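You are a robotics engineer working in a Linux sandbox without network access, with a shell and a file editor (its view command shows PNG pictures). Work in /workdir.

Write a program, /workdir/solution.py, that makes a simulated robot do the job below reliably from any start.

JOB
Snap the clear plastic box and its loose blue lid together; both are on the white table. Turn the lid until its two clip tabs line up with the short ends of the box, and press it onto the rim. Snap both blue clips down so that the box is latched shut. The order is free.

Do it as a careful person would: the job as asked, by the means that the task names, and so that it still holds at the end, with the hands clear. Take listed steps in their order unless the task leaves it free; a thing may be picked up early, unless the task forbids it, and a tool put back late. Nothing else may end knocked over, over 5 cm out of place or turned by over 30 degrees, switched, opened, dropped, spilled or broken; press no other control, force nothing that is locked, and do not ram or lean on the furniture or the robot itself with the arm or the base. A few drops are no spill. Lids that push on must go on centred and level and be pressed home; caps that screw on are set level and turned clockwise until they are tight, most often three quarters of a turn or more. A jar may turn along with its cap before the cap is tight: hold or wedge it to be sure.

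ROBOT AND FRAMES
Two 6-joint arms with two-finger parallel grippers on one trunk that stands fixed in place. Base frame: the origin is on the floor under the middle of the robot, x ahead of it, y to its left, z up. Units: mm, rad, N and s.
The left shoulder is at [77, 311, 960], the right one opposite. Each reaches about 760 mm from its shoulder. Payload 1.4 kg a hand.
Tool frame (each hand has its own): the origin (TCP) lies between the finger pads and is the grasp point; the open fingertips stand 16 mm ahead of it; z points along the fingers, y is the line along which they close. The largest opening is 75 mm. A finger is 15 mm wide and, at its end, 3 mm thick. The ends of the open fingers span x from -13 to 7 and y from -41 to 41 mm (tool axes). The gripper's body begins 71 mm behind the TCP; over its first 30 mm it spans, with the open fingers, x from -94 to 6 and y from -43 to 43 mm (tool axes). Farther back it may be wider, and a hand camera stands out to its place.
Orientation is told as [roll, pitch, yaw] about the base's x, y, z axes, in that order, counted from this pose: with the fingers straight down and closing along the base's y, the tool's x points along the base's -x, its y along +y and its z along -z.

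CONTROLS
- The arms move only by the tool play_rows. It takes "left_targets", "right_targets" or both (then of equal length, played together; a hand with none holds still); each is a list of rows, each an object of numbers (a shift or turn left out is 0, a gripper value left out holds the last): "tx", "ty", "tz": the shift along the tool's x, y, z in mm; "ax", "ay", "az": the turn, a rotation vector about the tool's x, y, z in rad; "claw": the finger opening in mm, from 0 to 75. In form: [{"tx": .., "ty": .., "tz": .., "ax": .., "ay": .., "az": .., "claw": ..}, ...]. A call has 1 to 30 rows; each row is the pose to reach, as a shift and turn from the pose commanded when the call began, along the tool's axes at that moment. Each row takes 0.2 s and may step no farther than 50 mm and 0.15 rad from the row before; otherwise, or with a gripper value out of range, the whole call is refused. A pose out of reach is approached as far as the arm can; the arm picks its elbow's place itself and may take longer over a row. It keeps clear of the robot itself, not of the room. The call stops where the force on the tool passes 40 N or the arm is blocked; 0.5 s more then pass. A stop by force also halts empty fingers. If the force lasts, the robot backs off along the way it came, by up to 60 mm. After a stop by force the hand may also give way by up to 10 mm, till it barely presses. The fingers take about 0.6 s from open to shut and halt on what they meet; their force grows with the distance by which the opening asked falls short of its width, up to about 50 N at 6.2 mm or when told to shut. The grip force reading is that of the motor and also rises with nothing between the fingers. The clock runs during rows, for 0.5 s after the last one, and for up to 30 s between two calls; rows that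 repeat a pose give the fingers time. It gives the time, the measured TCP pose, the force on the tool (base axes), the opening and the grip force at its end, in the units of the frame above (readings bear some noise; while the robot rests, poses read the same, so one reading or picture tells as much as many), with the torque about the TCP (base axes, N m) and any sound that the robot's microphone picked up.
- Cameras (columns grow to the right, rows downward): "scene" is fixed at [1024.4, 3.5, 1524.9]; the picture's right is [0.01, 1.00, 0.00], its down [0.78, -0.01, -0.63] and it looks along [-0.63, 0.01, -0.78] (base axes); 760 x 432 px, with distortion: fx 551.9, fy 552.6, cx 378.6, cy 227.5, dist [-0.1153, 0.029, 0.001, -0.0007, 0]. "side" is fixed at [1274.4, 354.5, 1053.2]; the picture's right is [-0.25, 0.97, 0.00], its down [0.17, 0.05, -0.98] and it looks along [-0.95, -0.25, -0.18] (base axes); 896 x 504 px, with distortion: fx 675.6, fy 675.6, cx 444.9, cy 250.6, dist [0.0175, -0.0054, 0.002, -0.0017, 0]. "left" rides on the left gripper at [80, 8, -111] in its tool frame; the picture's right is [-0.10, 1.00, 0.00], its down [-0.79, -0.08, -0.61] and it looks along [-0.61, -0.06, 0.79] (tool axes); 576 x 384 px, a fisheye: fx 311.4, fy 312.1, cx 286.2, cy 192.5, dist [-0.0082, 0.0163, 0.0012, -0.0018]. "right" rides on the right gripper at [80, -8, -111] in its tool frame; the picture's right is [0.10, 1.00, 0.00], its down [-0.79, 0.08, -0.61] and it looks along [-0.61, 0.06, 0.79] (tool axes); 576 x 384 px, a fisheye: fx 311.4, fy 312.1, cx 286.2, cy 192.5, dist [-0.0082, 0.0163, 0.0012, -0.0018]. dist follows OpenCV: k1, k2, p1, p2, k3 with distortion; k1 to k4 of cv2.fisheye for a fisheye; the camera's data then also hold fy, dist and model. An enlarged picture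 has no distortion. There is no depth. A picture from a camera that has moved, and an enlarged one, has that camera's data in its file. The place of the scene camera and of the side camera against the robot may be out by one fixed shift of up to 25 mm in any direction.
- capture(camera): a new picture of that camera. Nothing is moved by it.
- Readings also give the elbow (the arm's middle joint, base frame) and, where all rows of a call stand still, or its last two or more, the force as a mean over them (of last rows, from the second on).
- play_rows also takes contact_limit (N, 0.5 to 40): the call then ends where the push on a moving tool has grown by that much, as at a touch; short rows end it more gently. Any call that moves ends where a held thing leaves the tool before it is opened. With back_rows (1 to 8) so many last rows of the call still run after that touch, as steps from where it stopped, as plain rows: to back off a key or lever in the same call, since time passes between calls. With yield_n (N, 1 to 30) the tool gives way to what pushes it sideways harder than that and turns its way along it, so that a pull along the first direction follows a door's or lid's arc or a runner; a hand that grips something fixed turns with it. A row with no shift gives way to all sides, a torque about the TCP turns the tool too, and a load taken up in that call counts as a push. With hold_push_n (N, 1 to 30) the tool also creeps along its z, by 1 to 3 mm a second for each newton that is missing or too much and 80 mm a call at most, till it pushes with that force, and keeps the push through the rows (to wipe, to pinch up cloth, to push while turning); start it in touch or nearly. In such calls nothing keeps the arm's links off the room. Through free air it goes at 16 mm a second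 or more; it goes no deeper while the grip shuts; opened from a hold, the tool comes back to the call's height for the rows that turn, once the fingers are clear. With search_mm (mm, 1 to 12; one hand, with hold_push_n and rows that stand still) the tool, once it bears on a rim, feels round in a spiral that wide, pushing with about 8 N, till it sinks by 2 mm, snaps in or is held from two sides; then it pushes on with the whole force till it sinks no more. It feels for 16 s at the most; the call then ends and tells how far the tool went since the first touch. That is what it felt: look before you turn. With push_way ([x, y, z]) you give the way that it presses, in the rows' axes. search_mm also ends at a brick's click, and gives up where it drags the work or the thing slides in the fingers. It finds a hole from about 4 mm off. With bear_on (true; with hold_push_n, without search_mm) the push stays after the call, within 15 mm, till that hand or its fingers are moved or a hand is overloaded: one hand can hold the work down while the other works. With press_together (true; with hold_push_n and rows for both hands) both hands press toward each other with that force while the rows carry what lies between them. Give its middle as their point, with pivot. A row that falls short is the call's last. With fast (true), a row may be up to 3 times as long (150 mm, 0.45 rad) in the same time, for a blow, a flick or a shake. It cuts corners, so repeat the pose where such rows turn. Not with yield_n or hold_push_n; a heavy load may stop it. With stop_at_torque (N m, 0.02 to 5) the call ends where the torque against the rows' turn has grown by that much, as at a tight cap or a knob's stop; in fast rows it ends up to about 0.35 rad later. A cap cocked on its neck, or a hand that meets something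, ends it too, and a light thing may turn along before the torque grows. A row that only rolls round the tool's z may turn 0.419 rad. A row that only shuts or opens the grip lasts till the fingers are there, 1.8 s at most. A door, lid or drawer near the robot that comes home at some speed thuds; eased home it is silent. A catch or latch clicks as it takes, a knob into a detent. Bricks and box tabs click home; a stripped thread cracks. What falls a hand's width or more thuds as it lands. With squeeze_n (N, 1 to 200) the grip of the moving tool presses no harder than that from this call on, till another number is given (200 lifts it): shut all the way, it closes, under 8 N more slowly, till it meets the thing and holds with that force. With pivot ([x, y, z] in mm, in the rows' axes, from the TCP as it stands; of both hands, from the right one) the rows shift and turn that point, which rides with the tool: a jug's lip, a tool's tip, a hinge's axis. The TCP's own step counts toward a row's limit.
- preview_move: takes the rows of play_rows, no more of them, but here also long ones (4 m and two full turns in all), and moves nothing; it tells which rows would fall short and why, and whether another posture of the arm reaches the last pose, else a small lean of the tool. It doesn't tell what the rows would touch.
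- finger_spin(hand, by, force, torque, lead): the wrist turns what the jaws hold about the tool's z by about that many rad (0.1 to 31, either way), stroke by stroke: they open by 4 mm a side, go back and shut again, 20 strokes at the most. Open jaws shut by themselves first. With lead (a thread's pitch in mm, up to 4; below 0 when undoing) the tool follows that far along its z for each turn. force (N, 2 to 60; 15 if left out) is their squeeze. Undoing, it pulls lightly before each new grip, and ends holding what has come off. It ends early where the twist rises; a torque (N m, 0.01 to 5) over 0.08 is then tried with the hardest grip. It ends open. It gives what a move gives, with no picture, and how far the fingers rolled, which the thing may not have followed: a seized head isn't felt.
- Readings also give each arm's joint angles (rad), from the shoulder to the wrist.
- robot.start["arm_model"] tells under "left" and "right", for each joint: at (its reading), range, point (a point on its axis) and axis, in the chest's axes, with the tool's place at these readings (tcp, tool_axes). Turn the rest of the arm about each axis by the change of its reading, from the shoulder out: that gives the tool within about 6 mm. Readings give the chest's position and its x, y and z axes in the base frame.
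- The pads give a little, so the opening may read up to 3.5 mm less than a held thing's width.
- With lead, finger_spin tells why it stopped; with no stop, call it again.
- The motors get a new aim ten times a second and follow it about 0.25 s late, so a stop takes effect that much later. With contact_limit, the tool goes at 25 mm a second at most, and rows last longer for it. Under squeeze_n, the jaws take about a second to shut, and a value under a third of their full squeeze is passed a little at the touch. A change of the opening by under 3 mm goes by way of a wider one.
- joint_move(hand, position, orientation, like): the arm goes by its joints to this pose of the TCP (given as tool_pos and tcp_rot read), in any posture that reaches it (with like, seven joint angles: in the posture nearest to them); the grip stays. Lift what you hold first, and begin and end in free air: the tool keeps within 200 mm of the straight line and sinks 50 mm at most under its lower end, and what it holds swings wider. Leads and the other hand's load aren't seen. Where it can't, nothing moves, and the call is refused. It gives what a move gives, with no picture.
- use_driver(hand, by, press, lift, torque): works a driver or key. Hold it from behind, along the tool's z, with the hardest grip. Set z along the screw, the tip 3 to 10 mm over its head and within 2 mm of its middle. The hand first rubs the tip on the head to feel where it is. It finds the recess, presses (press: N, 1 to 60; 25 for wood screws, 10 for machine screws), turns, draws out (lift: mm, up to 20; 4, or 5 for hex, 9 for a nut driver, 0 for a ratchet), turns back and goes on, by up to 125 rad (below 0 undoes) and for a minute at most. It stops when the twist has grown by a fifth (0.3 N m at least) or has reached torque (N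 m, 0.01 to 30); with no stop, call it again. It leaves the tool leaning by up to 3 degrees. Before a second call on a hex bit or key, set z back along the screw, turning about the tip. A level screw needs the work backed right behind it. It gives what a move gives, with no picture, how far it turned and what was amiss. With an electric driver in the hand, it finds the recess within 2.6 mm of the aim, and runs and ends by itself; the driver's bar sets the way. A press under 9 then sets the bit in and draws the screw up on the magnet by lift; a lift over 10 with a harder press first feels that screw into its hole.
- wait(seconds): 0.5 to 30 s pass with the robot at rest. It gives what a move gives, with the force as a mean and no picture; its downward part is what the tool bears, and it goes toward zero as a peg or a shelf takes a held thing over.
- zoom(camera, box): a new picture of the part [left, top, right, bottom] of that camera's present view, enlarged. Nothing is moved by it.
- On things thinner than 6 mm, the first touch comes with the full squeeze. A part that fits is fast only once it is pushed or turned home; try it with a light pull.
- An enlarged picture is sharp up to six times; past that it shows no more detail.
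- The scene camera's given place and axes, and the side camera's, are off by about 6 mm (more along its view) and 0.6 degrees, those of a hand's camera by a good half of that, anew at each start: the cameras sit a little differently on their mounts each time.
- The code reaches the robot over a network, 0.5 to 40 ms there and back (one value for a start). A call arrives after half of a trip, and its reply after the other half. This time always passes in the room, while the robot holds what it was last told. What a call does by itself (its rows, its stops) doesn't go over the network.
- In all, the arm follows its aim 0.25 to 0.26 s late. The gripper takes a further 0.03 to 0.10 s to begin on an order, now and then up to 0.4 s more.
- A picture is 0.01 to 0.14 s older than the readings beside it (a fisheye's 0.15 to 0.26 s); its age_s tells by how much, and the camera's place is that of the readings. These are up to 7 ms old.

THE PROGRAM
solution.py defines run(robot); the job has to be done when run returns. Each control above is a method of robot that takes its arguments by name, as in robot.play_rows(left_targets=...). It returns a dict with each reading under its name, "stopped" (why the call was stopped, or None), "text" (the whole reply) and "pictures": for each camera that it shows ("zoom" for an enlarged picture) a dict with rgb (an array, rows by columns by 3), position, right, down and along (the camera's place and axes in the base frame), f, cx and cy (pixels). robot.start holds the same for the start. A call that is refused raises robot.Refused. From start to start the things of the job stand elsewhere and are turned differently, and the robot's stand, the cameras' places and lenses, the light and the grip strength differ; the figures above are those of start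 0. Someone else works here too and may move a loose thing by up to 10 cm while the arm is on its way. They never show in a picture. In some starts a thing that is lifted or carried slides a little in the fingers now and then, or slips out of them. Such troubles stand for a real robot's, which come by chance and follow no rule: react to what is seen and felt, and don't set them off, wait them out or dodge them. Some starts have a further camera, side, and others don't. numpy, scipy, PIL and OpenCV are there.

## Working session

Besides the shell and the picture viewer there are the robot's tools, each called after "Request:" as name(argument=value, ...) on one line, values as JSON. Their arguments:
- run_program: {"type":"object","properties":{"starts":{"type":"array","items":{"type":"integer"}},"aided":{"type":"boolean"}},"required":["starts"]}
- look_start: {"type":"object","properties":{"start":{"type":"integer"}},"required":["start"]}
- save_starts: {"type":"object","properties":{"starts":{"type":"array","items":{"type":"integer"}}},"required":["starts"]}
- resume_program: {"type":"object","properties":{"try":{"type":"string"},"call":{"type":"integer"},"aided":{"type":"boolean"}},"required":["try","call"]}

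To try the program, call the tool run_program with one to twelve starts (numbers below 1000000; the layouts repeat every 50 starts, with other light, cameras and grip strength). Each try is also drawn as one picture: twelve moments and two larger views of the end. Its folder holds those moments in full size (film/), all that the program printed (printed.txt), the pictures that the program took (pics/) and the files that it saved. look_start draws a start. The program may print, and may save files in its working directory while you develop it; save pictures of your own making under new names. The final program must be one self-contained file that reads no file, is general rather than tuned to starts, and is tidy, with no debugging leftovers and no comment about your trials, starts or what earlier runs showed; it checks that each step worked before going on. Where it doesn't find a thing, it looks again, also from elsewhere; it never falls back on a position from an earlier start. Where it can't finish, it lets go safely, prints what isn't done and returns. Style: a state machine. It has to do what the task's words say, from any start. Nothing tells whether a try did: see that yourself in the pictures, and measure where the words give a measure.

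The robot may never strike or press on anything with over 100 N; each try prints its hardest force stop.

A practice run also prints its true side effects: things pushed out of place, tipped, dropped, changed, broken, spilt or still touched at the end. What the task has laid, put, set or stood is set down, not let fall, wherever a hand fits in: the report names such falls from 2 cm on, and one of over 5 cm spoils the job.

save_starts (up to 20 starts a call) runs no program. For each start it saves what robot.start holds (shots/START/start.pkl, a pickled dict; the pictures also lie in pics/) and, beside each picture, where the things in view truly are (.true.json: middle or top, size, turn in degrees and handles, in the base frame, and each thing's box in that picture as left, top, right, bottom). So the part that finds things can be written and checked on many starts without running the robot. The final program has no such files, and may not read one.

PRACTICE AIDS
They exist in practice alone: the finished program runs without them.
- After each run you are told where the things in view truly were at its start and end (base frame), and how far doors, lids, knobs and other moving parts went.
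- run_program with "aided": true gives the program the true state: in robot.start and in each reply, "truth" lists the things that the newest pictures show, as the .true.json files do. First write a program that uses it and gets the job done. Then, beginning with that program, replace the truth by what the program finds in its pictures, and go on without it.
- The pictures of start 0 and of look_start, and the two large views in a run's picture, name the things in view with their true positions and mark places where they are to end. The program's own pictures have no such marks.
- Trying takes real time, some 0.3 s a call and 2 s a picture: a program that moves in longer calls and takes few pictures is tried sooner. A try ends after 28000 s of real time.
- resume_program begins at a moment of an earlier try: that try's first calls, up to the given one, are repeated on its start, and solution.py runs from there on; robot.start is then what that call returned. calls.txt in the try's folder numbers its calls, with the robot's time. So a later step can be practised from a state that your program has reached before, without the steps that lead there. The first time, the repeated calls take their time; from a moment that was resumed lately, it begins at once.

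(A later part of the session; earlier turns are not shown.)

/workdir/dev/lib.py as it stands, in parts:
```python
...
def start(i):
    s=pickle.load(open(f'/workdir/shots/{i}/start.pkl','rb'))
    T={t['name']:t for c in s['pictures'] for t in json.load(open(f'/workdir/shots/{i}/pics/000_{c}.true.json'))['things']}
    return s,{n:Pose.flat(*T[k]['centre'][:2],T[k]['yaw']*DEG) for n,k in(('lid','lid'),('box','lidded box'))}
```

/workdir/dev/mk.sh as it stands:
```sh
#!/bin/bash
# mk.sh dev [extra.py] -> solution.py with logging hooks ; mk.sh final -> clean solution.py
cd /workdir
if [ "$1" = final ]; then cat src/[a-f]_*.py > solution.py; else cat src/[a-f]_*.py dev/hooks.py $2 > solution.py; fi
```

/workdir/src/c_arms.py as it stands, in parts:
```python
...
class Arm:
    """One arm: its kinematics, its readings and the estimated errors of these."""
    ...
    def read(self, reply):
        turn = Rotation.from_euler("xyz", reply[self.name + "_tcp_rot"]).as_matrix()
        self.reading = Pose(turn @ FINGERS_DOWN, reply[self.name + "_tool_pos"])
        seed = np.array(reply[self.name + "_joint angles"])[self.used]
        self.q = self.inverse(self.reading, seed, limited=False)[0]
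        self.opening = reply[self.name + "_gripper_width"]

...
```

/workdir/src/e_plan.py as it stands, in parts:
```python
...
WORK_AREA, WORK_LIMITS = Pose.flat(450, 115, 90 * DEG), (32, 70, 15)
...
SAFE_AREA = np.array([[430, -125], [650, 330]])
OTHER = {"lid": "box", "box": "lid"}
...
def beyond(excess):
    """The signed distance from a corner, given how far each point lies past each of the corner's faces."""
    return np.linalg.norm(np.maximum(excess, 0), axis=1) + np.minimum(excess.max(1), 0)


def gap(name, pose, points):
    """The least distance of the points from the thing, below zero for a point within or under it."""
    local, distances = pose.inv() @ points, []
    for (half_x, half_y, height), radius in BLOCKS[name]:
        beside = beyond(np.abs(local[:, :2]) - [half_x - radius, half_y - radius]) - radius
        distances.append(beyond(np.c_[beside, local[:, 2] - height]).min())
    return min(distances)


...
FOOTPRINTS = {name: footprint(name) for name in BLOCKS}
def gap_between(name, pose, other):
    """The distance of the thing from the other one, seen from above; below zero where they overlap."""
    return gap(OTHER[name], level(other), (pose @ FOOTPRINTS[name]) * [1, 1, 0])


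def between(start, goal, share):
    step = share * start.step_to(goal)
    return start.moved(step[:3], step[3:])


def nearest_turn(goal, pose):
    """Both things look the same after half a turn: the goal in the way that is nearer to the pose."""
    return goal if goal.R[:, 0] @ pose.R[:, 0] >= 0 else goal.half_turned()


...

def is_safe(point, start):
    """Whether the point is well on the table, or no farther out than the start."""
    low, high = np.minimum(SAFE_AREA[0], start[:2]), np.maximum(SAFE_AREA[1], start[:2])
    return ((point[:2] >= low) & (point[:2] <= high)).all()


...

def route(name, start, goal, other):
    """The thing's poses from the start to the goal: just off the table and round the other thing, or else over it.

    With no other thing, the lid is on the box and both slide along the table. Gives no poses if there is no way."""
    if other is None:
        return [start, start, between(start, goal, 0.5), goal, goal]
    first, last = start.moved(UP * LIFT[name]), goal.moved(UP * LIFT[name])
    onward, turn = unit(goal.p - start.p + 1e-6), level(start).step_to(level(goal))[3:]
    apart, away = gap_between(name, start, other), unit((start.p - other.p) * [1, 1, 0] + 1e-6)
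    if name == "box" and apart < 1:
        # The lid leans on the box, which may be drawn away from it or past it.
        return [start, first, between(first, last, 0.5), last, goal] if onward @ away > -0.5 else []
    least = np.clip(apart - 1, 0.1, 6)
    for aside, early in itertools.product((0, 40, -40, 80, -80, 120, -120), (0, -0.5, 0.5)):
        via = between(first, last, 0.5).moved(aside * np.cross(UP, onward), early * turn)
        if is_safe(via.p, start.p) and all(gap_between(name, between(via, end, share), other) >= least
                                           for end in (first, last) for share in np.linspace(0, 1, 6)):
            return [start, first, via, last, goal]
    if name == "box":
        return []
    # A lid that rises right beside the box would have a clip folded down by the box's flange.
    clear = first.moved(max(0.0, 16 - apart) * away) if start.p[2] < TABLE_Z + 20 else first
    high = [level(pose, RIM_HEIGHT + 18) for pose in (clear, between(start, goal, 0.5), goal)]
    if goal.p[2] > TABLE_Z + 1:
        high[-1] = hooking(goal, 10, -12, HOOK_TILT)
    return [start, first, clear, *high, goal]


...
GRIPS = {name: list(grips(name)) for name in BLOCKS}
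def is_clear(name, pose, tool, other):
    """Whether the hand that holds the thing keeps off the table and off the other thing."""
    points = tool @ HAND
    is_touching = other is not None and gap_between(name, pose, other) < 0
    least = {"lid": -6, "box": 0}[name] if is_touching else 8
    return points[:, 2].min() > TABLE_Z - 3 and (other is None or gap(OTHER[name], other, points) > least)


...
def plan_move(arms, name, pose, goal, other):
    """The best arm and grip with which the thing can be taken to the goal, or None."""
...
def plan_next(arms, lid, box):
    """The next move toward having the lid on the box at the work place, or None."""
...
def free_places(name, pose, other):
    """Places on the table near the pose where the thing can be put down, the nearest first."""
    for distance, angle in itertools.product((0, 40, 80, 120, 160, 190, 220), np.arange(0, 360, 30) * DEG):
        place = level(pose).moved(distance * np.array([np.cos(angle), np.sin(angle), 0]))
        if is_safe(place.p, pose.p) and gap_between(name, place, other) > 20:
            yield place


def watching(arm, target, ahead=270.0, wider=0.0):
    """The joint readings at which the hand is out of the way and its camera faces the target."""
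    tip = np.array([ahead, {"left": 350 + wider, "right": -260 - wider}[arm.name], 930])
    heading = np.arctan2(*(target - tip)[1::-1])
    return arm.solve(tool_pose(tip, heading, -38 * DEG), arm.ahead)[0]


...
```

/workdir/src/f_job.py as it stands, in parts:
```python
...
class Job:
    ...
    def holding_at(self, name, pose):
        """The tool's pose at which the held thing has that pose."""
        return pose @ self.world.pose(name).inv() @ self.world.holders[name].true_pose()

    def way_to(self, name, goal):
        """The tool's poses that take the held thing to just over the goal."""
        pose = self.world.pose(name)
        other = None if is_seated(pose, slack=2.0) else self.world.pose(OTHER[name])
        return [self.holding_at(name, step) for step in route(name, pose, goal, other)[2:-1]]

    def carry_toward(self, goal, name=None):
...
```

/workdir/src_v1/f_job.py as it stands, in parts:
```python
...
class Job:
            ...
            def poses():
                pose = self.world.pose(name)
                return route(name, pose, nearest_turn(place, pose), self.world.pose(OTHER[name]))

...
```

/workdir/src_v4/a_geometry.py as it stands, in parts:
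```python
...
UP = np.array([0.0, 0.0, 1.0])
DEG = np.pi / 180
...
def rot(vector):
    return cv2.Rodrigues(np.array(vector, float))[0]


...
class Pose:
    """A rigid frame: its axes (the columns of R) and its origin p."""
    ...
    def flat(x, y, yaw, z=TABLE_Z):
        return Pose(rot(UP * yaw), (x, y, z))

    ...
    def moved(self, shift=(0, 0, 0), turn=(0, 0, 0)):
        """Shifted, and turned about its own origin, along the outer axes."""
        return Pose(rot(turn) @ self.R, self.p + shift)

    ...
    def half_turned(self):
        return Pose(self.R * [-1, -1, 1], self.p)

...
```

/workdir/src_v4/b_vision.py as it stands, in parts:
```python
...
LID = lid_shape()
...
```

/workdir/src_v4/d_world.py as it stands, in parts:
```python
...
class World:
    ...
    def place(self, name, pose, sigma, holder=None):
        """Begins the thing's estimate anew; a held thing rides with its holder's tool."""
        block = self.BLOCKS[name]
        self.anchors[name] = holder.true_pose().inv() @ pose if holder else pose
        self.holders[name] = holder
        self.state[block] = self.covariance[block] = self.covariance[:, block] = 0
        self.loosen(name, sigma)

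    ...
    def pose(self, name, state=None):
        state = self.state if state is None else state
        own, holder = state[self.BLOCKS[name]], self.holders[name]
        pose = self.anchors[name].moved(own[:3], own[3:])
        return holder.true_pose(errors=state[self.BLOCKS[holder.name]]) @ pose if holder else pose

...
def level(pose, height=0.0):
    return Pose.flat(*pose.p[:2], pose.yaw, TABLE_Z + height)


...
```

View /workdir/runs/043_start80/film.png

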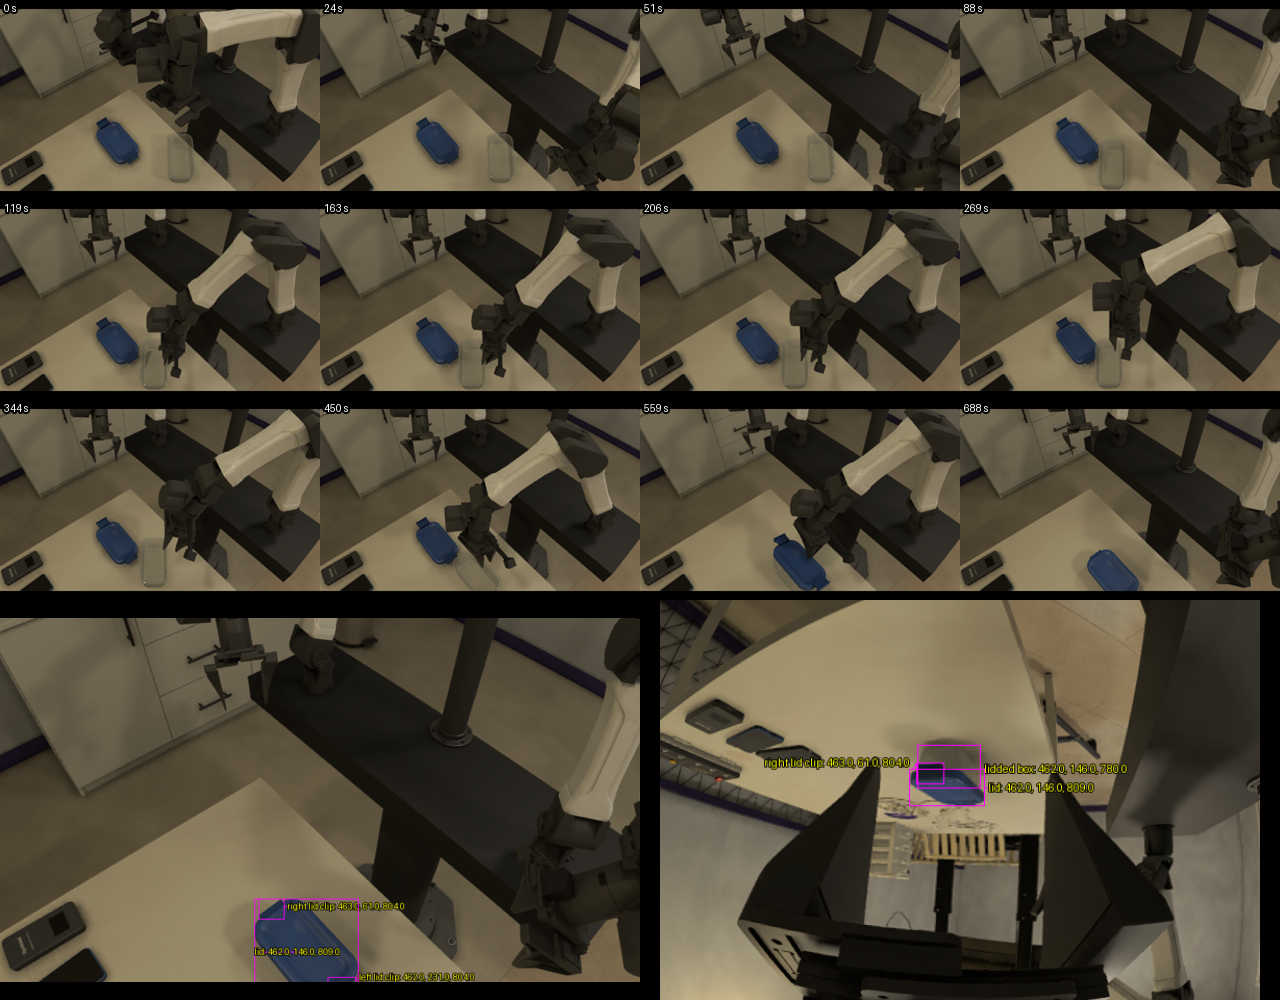

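```bash
cd /workdir; sed -n 40,100p runs/043_start80/log.txt | cut -c1-210
```

```text
     est lid [465.5 -53.7 749.6] y-90.0 t0.1 | box [426.8 109.7 757.1] y-130.4 t6.4
     TRUE l 98.6 | lid [470.0, -50.0] y-90.0 t0 [750.0, 767.0] | lidded [429.0, 115.0] y50.0 t6 [752.0, 823.0] | r 98.6
  grip left 30.0 -> 29.6 tip [395.2 135.2 789.1]
SURVEY [130.3, 88]
  look [131.4, 93] ['box', 'lid'] 3.3s l:sc 0.67/0.99 ok l:si 0.63/1.00 ok l:ri 0.61/1.00 ok l:le 0.33/0.75 l+:le 0.34/0.74 ok b:sc 0.94/0.94 ok b:si 0.66/0.99 ok b:ri 0.83/0.96 ok b:le 0.81/0.99 ok
     est lid [465.6 -54.  749.6] y-90.0 t0.1 | box [425.5 111.5 750. ] y-130.1 t0.1
     TRUE l 98.6 | lid [470.0, -50.0] y-90.0 t0 [750.0, 767.0] | lidded [430.0, 115.0] y50.0 t0 [750.0, 811.0] | r 98.6
SHIFT [131.4, 93]
  move box left -> [450. 145. 750.] y-90.0 t0.0 tip [ -0. -41.  42.] z [ 4.4 -3.7 -8.2] tipping 28
  look [143.6, 100] ['box', 'lid'] 2.1s l:sc 0.67/0.98 ok l:si 0.63/1.00 ok l:ri 0.60/1.00 ok l:le 0.45/1.00 ok b:sc 0.89/0.93 ok b:si 0.67/1.00 ok b:ri 0.84/0.97 ok b:le 0.63/0.99 ok
     est lid [465.6 -54.  749.6] y-90.0 t0.1 | box [425.5 111.5 750.1] y-130.0 t0.1
     TRUE l 98.6 | lid [470.0, -50.0] y-90.0 t0 [750.0, 767.0] | lidded [430.0, 115.0] y50.0 t0 [750.0, 811.0] | r 98.6
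  grip left 0.0 -> 8.2 tip [399.9 133.8 794.3]
  look [154.9, 110] ['box', 'lid'] 4.3s l:sc 0.67/0.98 ok l:si 0.63/1.00 ok l:ri 0.60/1.00 ok l:le 0.48/1.00 ok b:sc 0.84/0.82 b+:sc 0.91/0.89 ok b:si 0.66/0.96 ok b:ri 0.80/0.95 ok b:le 0.53/1.00 ok
     est lid [465.6 -53.7 749.6] y-90.0 t0.1 | box [429.6 106.3 760.1] y-129.7 t13.5
     TRUE l 98.6 | lid [470.0, -50.0] y-90.0 t0 [750.0, 767.0] | lidded [429.0, 115.0] y50.0 t13 [749.0, 829.0] | r 98.6
  grip left 30.0 -> 29.8 tip [402.5 130.1 793. ]
SURVEY [174.2, 116]
  look [175.2, 121] ['box', 'lid'] 2.9s l:sc 0.67/0.99 ok l:si 0.63/1.00 ok l:ri 0.61/1.00 ok l:le 0.35/0.69 l+:le 0.34/0.71 b:sc 0.88/0.98 ok b:si 0.65/0.97 ok b:ri 0.78/0.92 ok b:le 0.81/0.98 ok
     est lid [465.6 -53.7 749.5] y-90.1 t0.1 | box [429.8 106.3 750.1] y-129.7 t0.1
     TRUE l 98.6 | lid [470.0, -50.0] y-90.0 t0 [750.0, 767.0] | lidded [434.0, 110.0] y50.0 t0 [750.0, 811.0] | r 98.6
SHIFT [175.2, 121]
  move box left -> [450. 145. 750.] y-90.0 t0.0 tip [ -0. -41.  42.] z [ 2.7 -2.3 -9.3] tipping 14
  look [187.2, 128] ['box', 'lid'] 1.6s l:sc 0.68/1.00 ok l:si 0.63/0.99 ok l:ri 0.60/1.00 ok l:le 0.56/1.00 ok b:sc 0.77/0.97 ok b:si 0.66/0.99 ok b:ri 0.79/0.93 ok b:le 0.59/0.99 ok
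     est lid [465.6 -53.7 749.5] y-90.1 t0.1 | box [429.8 106.3 750.1] y-129.6 t0.1
     TRUE l 98.6 | lid [470.0, -50.0] y-90.0 t0 [750.0, 767.0] | lidded [434.0, 110.0] y50.0 t0 [750.0, 811.0] | r 98.6
  grip left 0.0 -> 7.3 tip [398.5 131.3 788.7]
  look [196.6, 137] ['box', 'lid'] 4.0s l:sc 0.67/0.99 ok l:si 0.62/0.99 ok l:ri 0.61/1.00 ok l:le 0.51/0.95 ok b:sc 0.44/0.52 b+:sc 0.59/0.59 b:si 0.64/0.94 ok b:ri 0.75/0.91 ok b:le 0.49/0.94 ok
     est lid [465.6 -53.6 749.5] y-90.1 t0.1 | box [424.  109.4 753.1] y-129.6 t3.3
     TRUE l 98.6 | lid [470.0, -50.0] y-90.0 t0 [750.0, 767.0] | lidded [427.0, 114.0] y50.0 t3 [750.0, 816.0] | r 98.6
  grip left 30.0 -> 30.0 tip [394.1 135.2 788. ]
SURVEY [212.7, 143]
  look [213.7, 148] ['box', 'lid'] 3.5s l:sc 0.66/0.98 ok l:si 0.63/1.00 ok l:ri 0.60/1.00 ok l:le 0.34/0.70 l+:le 0.34/0.71 b:sc 0.95/0.95 ok b:si 0.68/0.99 ok b:ri 0.84/0.94 ok b:le 0.80/0.98 ok
     est lid [465.7 -53.8 749.5] y-90.1 t0.1 | box [422.7 111.3 750.1] y-129.5 t0.1
     TRUE l 98.6 | lid [470.0, -50.0] y-90.0 t0 [750.0, 767.0] | lidded [427.0, 115.0] y50.0 t0 [750.0, 811.0] | r 98.6
SHIFT [213.7, 148]
  move box left -> [450. 145. 750.] y-90.0 t0.0 tip [ -0. -41.  42.] z [ 4.4 -3.7 -8.2] tipping 28
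  look [226.2, 155] ['box', 'lid'] 1.3s l:sc 0.68/1.00 ok l:si 0.63/0.99 ok l:ri 0.60/1.00 ok l:le 0.46/1.00 ok b:sc 0.90/0.94 ok b:si 0.68/1.00 ok b:ri 0.86/0.96 ok b:le 0.62/0.99 ok
     est lid [465.7 -53.7 749.5] y-90.1 t0.1 | box [422.7 111.3 750.1] y-129.5 t0.1
     TRUE l 98.6 | lid [470.0, -50.0] y-90.0 t0 [750.0, 767.0] | lidded [427.0, 115.0] y50.0 t0 [750.0, 811.0] | r 98.6
  grip left 0.0 -> 6.9 tip [396.7 132.7 792.3]
  look [236.7, 165] ['box', 'lid'] 2.2s l:sc 0.66/0.97 ok l:si 0.62/0.99 ok l:ri 0.61/1.00 ok l:le 0.41/0.98 ok b:sc 0.83/0.95 ok b:si 0.61/0.89 ok b:ri 0.78/0.95 ok b:le 0.54/0.96 ok
     est lid [465.6 -53.8 749.5] y-90.1 t0.1 | box [435.7  98.7 774.2] y-129.6 t28.4
     TRUE l 98.6 | lid [470.0, -50.0] y-90.0 t0 [750.0, 767.0] | lidded [429.0, 111.0] y50.0 t28 [752.0, 850.0] | r 98.6
  grip left 30.0 -> 30.2 tip [404.8 124.3 792.9]
SURVEY [258.4, 172]
  look [259.5, 177] ['box', 'lid'] 3.1s l:sc 0.63/1.00 ! ok l:si 0.62/0.98 ok l:ri 0.60/1.00 ok l:le 0.34/0.70 l+:le 0.34/0.73 b:sc 0.85/0.99 ok b:si 0.64/0.98 ok b:ri 0.70/0.90 ok b:le 0.80/0.97 ok
     est lid [467.1 -54.9 749.4] y-91.3 t0.1 | box [436.2  98.4 750.1] y-129.1 t0.1
     TRUE l 98.5 | lid [471.0, -51.0] y-91.0 t0 [750.0, 767.0] | lidded [441.0, 102.0] y51.0 t0 [750.0, 811.0] | r 98.5
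SHIFT [259.5, 177]
  move box left -> [450. 145. 750.] y-90.0 t0.0 tip [ -0. -41.  42.] z [ 0.9 -0.8 -9.9] tipping 0
  look [271.6, 184] ['box', 'lid'] 1.7s l:sc 0.61/1.00 ok l:si 0.63/0.99 ok l:ri 0.60/1.00 ok l:le 0.59/1.00 ok b:sc 0.66/0.98 ok b:si 0.64/0.98 ok b:ri 0.73/0.92 ok b:le 0.56/0.98 ok
     est lid [467.  -54.9 749.4] y-91.2 t0.1 | box [436.2  98.4 750.1] y-129.1 t0.1
     TRUE l 98.5 | lid [471.0, -51.0] y-91.0 t0 [750.0, 767.0] | lidded [441.0, 102.0] y51.0 t0 [750.0, 811.0] | r 98.5
  grip left 0.0 -> 6.9 tip [402.9 124.4 790.6]
  look [281.4, 193] ['box', 'lid'] 2.0s l:sc 0.62/0.95 ok l:si 0.62/0.99 ok l:ri 0.60/1.00 ok l:le 0.56/0.90 ok b:sc 0.55/0.97 ok b:si 0.60/0.87 ok b:ri 0.70/0.86 ok b:le 0.46/0.97 ok
     est lid [467.  -54.9 749.4] y-91.2 t0.1 | box [431.1 100.8 751.8] y-129.8 t1.1
     TRUE l 98.5 | lid [471.0, -51.0] y-91.0 t0 [750.0, 767.0] | lidded [436.0, 104.0] y50.0 t1 [750.0, 813.0] | r 98.5
  grip left 30.0 -> 29.6 tip [399.1 125.  790.9]
SURVEY [295.5, 199]
  look [296.6, 204] ['box', 'lid'] 2.9s l:sc 0.63/0.99 ok l:si 0.62/0.98 ok l:ri 0.60/1.00 ok l:le 0.32/0.58 l+:le 0.33/0.68 b:sc 0.86/0.97 ok b:si 0.66/0.95 ok b:ri 0.77/0.92 ok b:le 0.80/0.96 ok
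```

```bash
cd /workdir; cat > dev/mc_near.py <<'EOF'
# things pushed close together; plans are re-made from a perturbed held pose, as in execution
exec(open('/workdir/dev/lib.py').read())
import sys,inspect
rng=np.random.default_rng(int(sys.argv[1])); N=int(sys.argv[2])
def show(p): return f'({p.p[0]:.0f},{p.p[1]:.0f},{p.yaw/DEG:.0f})'
lenient='slack' in inspect.signature(route).parameters
fails=empties=0
for k in range(N):
    while True:
        s,T=start(int(rng.integers(35))); front=T['lid'].p[0]-190; right=T['lid'].p[1]-200; found=False
        for _ in range(30):
            n=rng.choice(['lid','box','box']); an=rng.uniform(0,7); p=T[n].moved(rng.uniform(50,100)*np.array([np.cos(an),np.sin(an),0]))
            F=p@FOOTPRINTS[n]
            if 1<gap_between(n,p,T[OTHER[n]])<30 and F[:,0].min()>front-10 and F[:,1].min()>right-10: T[n]=p; found=True; break
        if found: break
    arms=[Arm(n,s) for n in('left','right')]
    for a in arms:
        a.errors[:6]=rng.normal(size=6)*np.array([.7,1,1,3,2,2])*DEG; a.q=watching(a,WORK_AREA.p)
    out=[f"lid{show(T['lid'])} box{show(T['box'])}"]; t=time.process_time(); ok=False
    r2=np.random.default_rng(k)
    for step in range(8):
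        m=plan_next(arms,T['lid'],T['box'])
        if m is None: break
        out.append(f"{m.name}/{m.arm.name[0]}{' tip%.0f'%(m.tipping.tilt/DEG) if m.tipping.tilt>0.01 else ''}>{show(m.goal)}")
        if m.goal.p[2]>751: ok=True; break
        bad=soft=0
        for _ in range(6):
            held=between(m.start,m.start@m.tipping,r2.uniform(0.2,1.05)).moved(r2.normal(size=3)*[3,3,1]+UP*5,r2.normal(size=3)*1.5*DEG)
            R=route(m.name,held,m.goal,T[OTHER[m.name]])
            if not R and lenient:
                R=route(m.name,held,m.goal,T[OTHER[m.name]],slack=12); soft+=bool(R)
            bad+=not R
        if soft: out.append(f'soft{soft}')
        if bad: out.append(f'EMPTY{bad}'); empties+=1
        T[m.name]=m.goal
    fails+=not ok
    print('ok  ' if ok else 'FAIL',f'{time.process_time()-t:.0f}s',' '.join(out),flush=True)
print(fails,'fails',empties,'empties of',N)
EOF
head -12 dev/lib.py; (timeout 560 python dev/mc_near.py 1 50 > /tmp/n1.txt 2>&1 &) ; timeout 560 python dev/mc_near.py 2 50 > /tmp/n2.txt 2>&1; sleep 20; cat /tmp/n1.txt /tmp/n2.txt | grep 'FAIL\|EMPTY\|Error\|fails' | cut -c1-200; wc -l /tmp/n?.txt
```

```text
import glob,pickle,json,time,sys
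exec(''.join(open(f).read() for f in sorted(glob.glob('/workdir/src/[a-f]_*.py'))))
np.set_printoptions(precision=2,suppress=True,linewidth=170)
def draw(shape,v,pose,im=None,col=None):
    if im is None: im=(255*(v.data['rgb'][:,:,::-1]/255.)**0.8).astype('uint8').copy()
    P,n=outline(shape,pose,v)
    if len(P)==0: return im
    px=v.project(pose@P); sc=v.px_per_mm(pose.p)
    o,f=edge_offsets(v,shape.blue,px,n,max(2,sc),sc); hid=hidden(v,shape.blue,px,n)
    for q,ok,h in zip(px,f&(np.abs(o)<max(0.8,0.4*sc)),hid): cv2.circle(im,(int(round(q[0])),int(round(q[1]))),1 if col is None else 0,col or((0,255,0) if ok else (0,200,255) if h else (0,0,255)),-1)
    return im
ANY_LID=LID; BOX=SHAPES['box']; SHAPES.update(shut=LID,any=LID)
ok   4s lid(604,63,-90) box(634,214,-21) box/l>(450,145,-90) EMPTY1 lid/l>(450,145,-90)
0 fails 1 empties of 50
  49 /tmp/n1.txt
  51 /tmp/n2.txt
 100 total
```

```bash
cd /workdir; cat > /tmp/case80.py <<'EOF'
exec(open('/workdir/dev/lib.py').read())
import inspect
s,T=start(30); arms=[Arm(n,s) for n in('left','right')]
for a in arms: a.q=watching(a,WORK_AREA.p)
lid=Pose.flat(465.6,-54,-90*DEG)
for x,y in((429.5,107),(425.5,111.5),(429.8,106.3),(422.7,111.3),(436,98.4),(431,100),(410,100),(440,95),(450,100),(470,100)):
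    box=Pose.flat(x,y,-130*DEG); m=plan_next(arms,lid,box)
    R=route(m.name,m.start@m.tipping,m.goal,lid if m.name=='box' else box)
    print(x,y,f"gap {gap_between('box',box,lid):.1f}",m.name,m.arm.name,m.goal.p,f'{m.goal.yaw/DEG:.0f} tip {m.tipping.tilt/DEG:.0f}',R[2].p,f'{R[2].yaw/DEG:.0f}')
EOF
python /tmp/case80.py
python - <<'EOF'
def sub(path,a,b):
    s=open(path).read(); assert s.count(a)==1,(path,a,s.count(a)); open(path,'w').write(s.replace(a,b))
sub('src/e_plan.py','''def is_safe(point, start):
    """Whether the point is well on the table, or no farther out than the start."""
    low, high = np.minimum(SAFE_AREA[0], start[:2]), np.maximum(SAFE_AREA[1], start[:2])
    return ((point[:2] >= low) & (point[:2] <= high)).all()
''','''def kept_safe(pose, start):
    """The pose, drawn back to where it is well on the table or no farther out than the start."""
    low, high = np.minimum(SAFE_AREA[0], start.p[:2]), np.maximum(SAFE_AREA[1], start.p[:2])
    return Pose(pose.R, [*np.clip(pose.p[:2], low, high), pose.p[2]])
''')
sub('src/e_plan.py','''def route(name, start, goal, other):
    """The thing's poses from the start to the goal: just off the table and round the other thing, or else over it.

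    With no other thing, the lid is on the box and both slide along the table. Gives no poses if there is no way."""
''','''def route(name, start, goal, other, slack=0.0):
    """The thing's poses from the start to the goal: just off the table and round the other thing, or else over it.

    With slack, it may brush the other thing by that many mm. With no other thing, the lid is on the box and
    both slide along the table. Gives no poses if there is no way."""
''')
sub('src/e_plan.py','''    least = np.clip(apart - 1, 0.1, 6)
    for aside, early in itertools.product((0, 40, -40, 80, -80, 120, -120), (0, -0.5, 0.5)):
        via = between(first, last, 0.5).moved(aside * np.cross(UP, onward), early * turn)
        if is_safe(via.p, start.p) and all(gap_between(name, between(via, end, share), other) >= least
                                           for end in (first, last) for share in np.linspace(0, 1, 6)):
            return [start, first, via, last, goal]
''','''    least, aside = np.clip(apart - 1, 0.1, 6) - slack, np.cross(UP, onward)
    detours = [0 * UP] + [distance * way for distance in (40, 80, 120) for way in (aside, -aside, away)]
    for detour, early in itertools.product(detours, (0, -0.5, 0.5)):
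        via = kept_safe(between(first, last, 0.5).moved(detour, early * turn), start)
        if all(gap_between(name, between(via, end, share), other) >= least
               for end in (first, last) for share in np.linspace(0, 1, 6)):
            return [start, first, via, last, goal]
''')
sub('src/e_plan.py','''        place = level(pose).moved(distance * np.array([np.cos(angle), np.sin(angle), 0]))
        if is_safe(place.p, pose.p) and gap_between(name, place, other) > 20:
''','''        place = kept_safe(level(pose).moved(distance * np.array([np.cos(angle), np.sin(angle), 0])), pose)
        if gap_between(name, place, other) > 20:
''')
sub('src/f_job.py','''        return [self.holding_at(name, step) for step in route(name, pose, goal, other)[2:-1]]
''','''        poses = route(name, pose, goal, other) or route(name, pose, goal, other, slack=12.0)
        return [self.holding_at(name, step) for step in poses[2:-1]]
''')
EOF
echo; python /tmp/case80.py
```

```text
429.5 107 gap 7.2 box left [450. 145. 750.] -90 tip 14 [444.38 122.12 762.78] -110
425.5 111.5 gap 12.0 box left [450. 145. 750.] -90 tip 28 [445.8  121.49 769.84] -110
429.8 106.3 gap 6.5 box left [450. 145. 750.] -90 tip 14 [444.53 121.77 762.78] -110
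422.7 111.3 gap 12.4 box left [450. 145. 750.] -90 tip 28 [444.4  121.39 769.84] -110
436 98.4 gap -3.6 box left [450. 145. 750.] -90 tip 0 [443.  121.7 757. ] -110
431 100 gap 0.5 box left [450. 145. 750.] -90 tip 0 [440.5 122.5 757. ] -110
410 100 gap 15.9 box left [450. 145. 750.] -90 tip 28 [438.05 115.74 769.84] -110
440 95 gap -8.7 box left [450. 145. 750.] -90 tip 0 [445. 120. 757.] -110
450 100 gap -8.8 box left [450. 145. 750.] -90 tip 0 [450.  122.5 757. ] -110
470 100 gap -21.5 box left [450. 145. 750.] -90 tip 0 [460.  122.5 757. ] -110

429.5 107 gap 7.2 box left [450. 145. 750.] -90 tip 0 [429.5  144.99 757.  ] -130
425.5 111.5 gap 12.0 box left [450. 145. 750.] -90 tip 0 [425.5  151.86 757.  ] -110
429.8 106.3 gap 6.5 box left [450. 145. 750.] -90 tip 0 [429.8  144.16 757.  ] -130
422.7 111.3 gap 12.4 box left [450. 145. 750.] -90 tip 0 [422.7  153.33 757.  ] -110
436 98.4 gap -3.6 box left [450. 145. 750.] -90 tip 0 [443.  121.7 757. ] -110
431 100 gap 0.5 box left [450. 145. 750.] -90 tip 0 [440.5 122.5 757. ] -110
410 100 gap 15.9 box left [450. 145. 750.] -90 tip 0 [410.   149.07 757.  ] -110
440 95 gap -8.7 box left [450. 145. 750.] -90 tip 0 [445. 120. 757.] -110
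450 100 gap -8.8 box left [450. 145. 750.] -90 tip 0 [450.  122.5 757. ] -110
470 100 gap -21.5 box left [450. 145. 750.] -90 tip 0 [460.  122.5 757. ] -110
```

```bash
cd /workdir
(timeout 570 python dev/mc_near.py 1 50 > /tmp/n1.txt 2>&1 &) ; timeout 570 python dev/mc_near.py 2 50 > /tmp/n2.txt 2>&1; sleep 5; cat /tmp/n1.txt /tmp/n2.txt | grep 'FAIL\|EMPTY\|Error\|fails\|soft' | cut -c1-200; wc -l /tmp/n?.txt
```

```text
ok   4s lid(604,63,-90) box(634,214,-21) box/l>(450,145,-90) EMPTY1 lid/l>(450,145,-90)
0 fails 1 empties of 50
  46 /tmp/n1.txt
  51 /tmp/n2.txt
  97 total
```

```bash
cd /workdir; (timeout 570 python dev/mc.py 21 60 > /tmp/mc1.txt 2>&1 &) ; timeout 570 python dev/mc_lean.py 12 100 > /tmp/mc2.txt 2>&1; sleep 100;  grep -c '^ok' /tmp/mc1.txt; grep 'FAIL\|NOCLIP\|NOPRESS\|Error' /tmp/mc1.txt; tail -1 /tmp/mc1.txt; tail -7 /tmp/mc2.txt
```

```text
60
0 of 60
far (509,166,y81,t56) (460,150,y91,t0) NONE None 7s
far (511,120,y79,t57) (456,129,y89,t0) NONE None 8s
far (506,155,y85,t58) (452,145,y93,t0) NONE None 6s
[('far', 'NONE', 3), ('far', 'box0', 11), ('far', 'lid14>on', 1), ('far', 'lid28>on', 4), ('left', 'lid0>on', 9), ('near', 'lid0>on', 37), ('ride', 'lid0', 5), ('ride', 'lid0>on', 11), ('right', 'lid0>on', 19)]
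```

```bash
cd /workdir; python - <<'EOF'
def sub(path,a,b):
    s=open(path).read(); assert s.count(a)==1,(path,a,s.count(a)); open(path,'w').write(s.replace(a,b))
sub('src/e_plan.py','''    if name == "box" and apart < 1:''','''    if name == "box" and apart < 1 - slack:''')
EOF
cat dev/mc_lean.py
```

```text
exec(open('/workdir/dev/lib.py').read())
rng=np.random.default_rng(int(sys.argv[1])); N=int(sys.argv[2]); out=collections.Counter()
def show(p): return f'({p.p[0]:.0f},{p.p[1]:.0f},y{p.yaw/DEG:.0f},t{p.tilt/DEG:.0f})'
for k in range(N):
    s,T=start(int(rng.integers(35))); arms=[Arm(n,s) for n in('left','right')]
    for a in arms:
        a.errors[:6]=rng.normal(size=6)*np.array([.7,1,1,3,2,2])*DEG; a.q=watching(a,WORK_AREA.p)
    box=Pose.flat(450+rng.normal()*8,148+rng.normal()*8,(90+rng.normal()*2)*DEG)
    side=rng.choice(['far','near','right','left','ride'],p=[.25,.25,.2,.05,.25])
    yaw=90*DEG+rng.normal()*15*DEG
    if side=='ride':
        off=np.array([rng.uniform(-28,28),rng.uniform(-50,20),0]); d=unit(off); th=rng.uniform(5,14)*DEG
        lid=Pose(rot(-np.cross(UP,d)*th)@rot(UP*yaw),box.p+off+UP*58)
    else:
        a,half,w={'far':(0,45,40),'near':(180,45,40),'right':(-90,81,25),'left':(90,81,25)}[side]; a=(a+rng.normal()*8)*DEG
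        d=np.array([np.cos(a),np.sin(a),0]); F=(Pose.flat(0,0,yaw,0)@LID.lower)@d; h=F.max()
        L=rng.uniform(max(h*1.05,68),1.9*h); th=np.arcsin(61/L)
        c=box.p+d*(half+(L-h)*np.cos(th))+np.cross(UP,d)*rng.uniform(-w,w)+UP*h*np.sin(th)
        lid=Pose(rot(np.cross(UP,d)*th)@rot(UP*yaw),c)
    t=time.process_time(); m=plan_next(arms,lid,box)
    kind='NONE' if m is None else m.name+'%.0f'%(m.tipping.tilt/DEG)+('>on' if m.goal.p[2]>751 else '')
    out[side,kind]+=1
    if m is None or len(sys.argv)>3: print(side,show(lid),show(box),kind,m and show(m.goal),f'{time.process_time()-t:.0f}s',flush=True)
print(sorted((str(a),b,n) for (a,b),n in out.items()))
```

```bash
cd /workdir; cat > /tmp/far.py <<'EOF'
exec(open('/workdir/dev/lib.py').read())
s,T=start(3); arms=[Arm(n,s) for n in('left','right')]
for a in arms: a.q=watching(a,WORK_AREA.p)
for (x,y,yw,t),(bx,by,byw) in [((509,166,81,56),(460,150,91)),((511,120,79,57),(456,129,89)),((506,155,85,58),(452,145,93))]:
    d=np.array([1.,0,0]); th=t*DEG
    lid=Pose(rot(np.cross(UP,d)*th)@rot(UP*yw*DEG),(x,y,750+55*np.sin(th))); box=Pose.flat(bx,by,byw*DEG)
    print('top of lid',(lid@LID.upper)[:,0].min(),(lid@LID.upper)[:,2].max(),'apart',gap_between('box',box,lid))
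    for p in list(free_places('box',box,lid))[:8]:
        R=route('box',box,p,lid); n=c=0; worst=[]
        if R:
            for st in (box,box.half_turned()):
                R=route('box',st,nearest_turn(p,st),lid)
                for tipping,ways in GRIPS['box'][:1]+GRIPS['box'][3:4]:
                    for cost,g in ways:
                        n+=1; c+=all(is_clear('box',q,q@g,lid) for q in R)
        print(p.p,bool(R),n,c, plan_move(arms,'box',box,p,lid) is not None)
EOF
python /tmp/far.py
```

```text
top of lid 489.52611316684255 850.9350074341774 apart -46.84824228487713
[650. 150. 750.] False 0 0 False
[460. -40. 750.] True 192 0 False
[624.54  55.   750.  ] False 0 0 False
[650. 150. 750.] False 0 0 False
[650. 260. 750.] False 0 0 False
[430.   -40.53 750.  ] True 192 0 False
[460. -70. 750.] True 192 0 False
[570.   -40.53 750.  ] True 192 0 False
top of lid 491.4439008267035 853.4145943727356 apart -41.121421948417776
[646. 129. 750.] False 0 0 False
[456. 319. 750.] True 192 0 True
[430.   293.54 750.  ] True 192 0 True
[650. 129. 750.] False 0 0 False
[646.53 239.   750.  ] False 0 0 False
[456. 330. 750.] True 192 0 True
[430.   319.53 750.  ] True 192 0 True
[456. -91. 750.] True 192 0 True
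top of lid 490.28357024899697 849.7229732314195 apart -43.53383664263464
[642. 145. 750.] False 0 0 False
[650. 145. 750.] False 0 0 False
[642.53 255.   750.  ] False 0 0 False
[430.   -45.53 750.  ] True 192 0 False
[452. -75. 750.] True 192 0 False
[642.53  35.   750.  ] False 0 0 False
```

```bash
cd /workdir; python - <<'EOF'
def sub(path,a,b):
    s=open(path).read(); assert s.count(a)==1,(path,a,s.count(a)); open(path,'w').write(s.replace(a,b))
sub('src/e_plan.py','''def gap(name, pose, points):
    """The least distance of the points from the thing, below zero for a point within or under it."""
''','''def gap(name, pose, points, depth=np.inf):
    """The least distance of the points from the thing, below zero for a point within it or up to that deep under it."""
''')
sub('src/e_plan.py','''        distances.append(beyond(np.c_[beside, local[:, 2] - height]).min())
''','''        distances.append(beyond(np.c_[beside, np.maximum(local[:, 2] - height, -local[:, 2] - depth)]).min())
''')
sub('src/e_plan.py','''(other is None or gap(OTHER[name], other, points) > least)''','''(other is None or gap(OTHER[name], other, points, 40) > least)''')
EOF
awk 'length>120{print FILENAME": "FNR}' src/*.py; python /tmp/far.py | grep -c "True$"; (timeout 570 python dev/mc_lean.py 13 100 > /tmp/mc1.txt 2>&1 &) ; timeout 570 python dev/mc_lean.py 12 100 > /tmp/mc2.txt 2>&1; sleep 20; tail -4 /tmp/mc1.txt /tmp/mc2.txt
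```

```text
11tail: option used in invalid context -- 4
```

```bash
cd /workdir; sleep 60; tail -n 4 /tmp/mc1.txt; tail -n 4 /tmp/mc2.txt; cat dev/x_slip_far.py
```

```text
[('far', 'box0', 19), ('far', 'box28', 1), ('far', 'lid14>on', 1), ('far', 'lid28>on', 9), ('left', 'lid0>on', 6), ('near', 'lid0', 4), ('near', 'lid0>on', 21), ('near', 'lid14', 1), ('ride', 'lid0', 6), ('ride', 'lid0>on', 14), ('right', 'lid0>on', 18)]
[('far', 'box0', 14), ('far', 'lid14>on', 1), ('far', 'lid28>on', 4), ('left', 'lid0>on', 9), ('near', 'lid0>on', 37), ('ride', 'lid0', 5), ('ride', 'lid0>on', 11), ('right', 'lid0>on', 19)]

# ---- dev: emulated slips beyond the box's far side
RNG=np.random.default_rng(); SLIPS=[2]
_carry=Job.carry_toward
def carry_toward(s,goal,name=None):
    if name is None and s.move.name=='lid' and goal.p[2]>751 and SLIPS[0]>0:
        arm=s.world.holders['lid']; way=s.way_to('lid',goal)
        if len(way)==4:
            p=level(goal,RIM_HEIGHT+14).moved([RNG.uniform(48,66),RNG.uniform(-35,10),0]); t=s.holding_at('lid',p)
            if effort(arm,[t])<np.inf:
                SLIPS[0]-=1
                for w in way[:3]+[t]: s.hands.glide({arm:w},step=14)
                log(f'  EMULATED SLIP at far',desc(s.lid))
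                s.hands.grip(arm,22.); s.hands.glide({arm:arm.true_pose().moved(UP*10)}); s.hands.grip(arm,0.)
                raise Blocked('emulated slip')
    return _carry(s,goal,name)
Job.carry_toward=carry_toward
```

```bash
cd /workdir; dev/mk.sh dev
```

```text
(no output)
```

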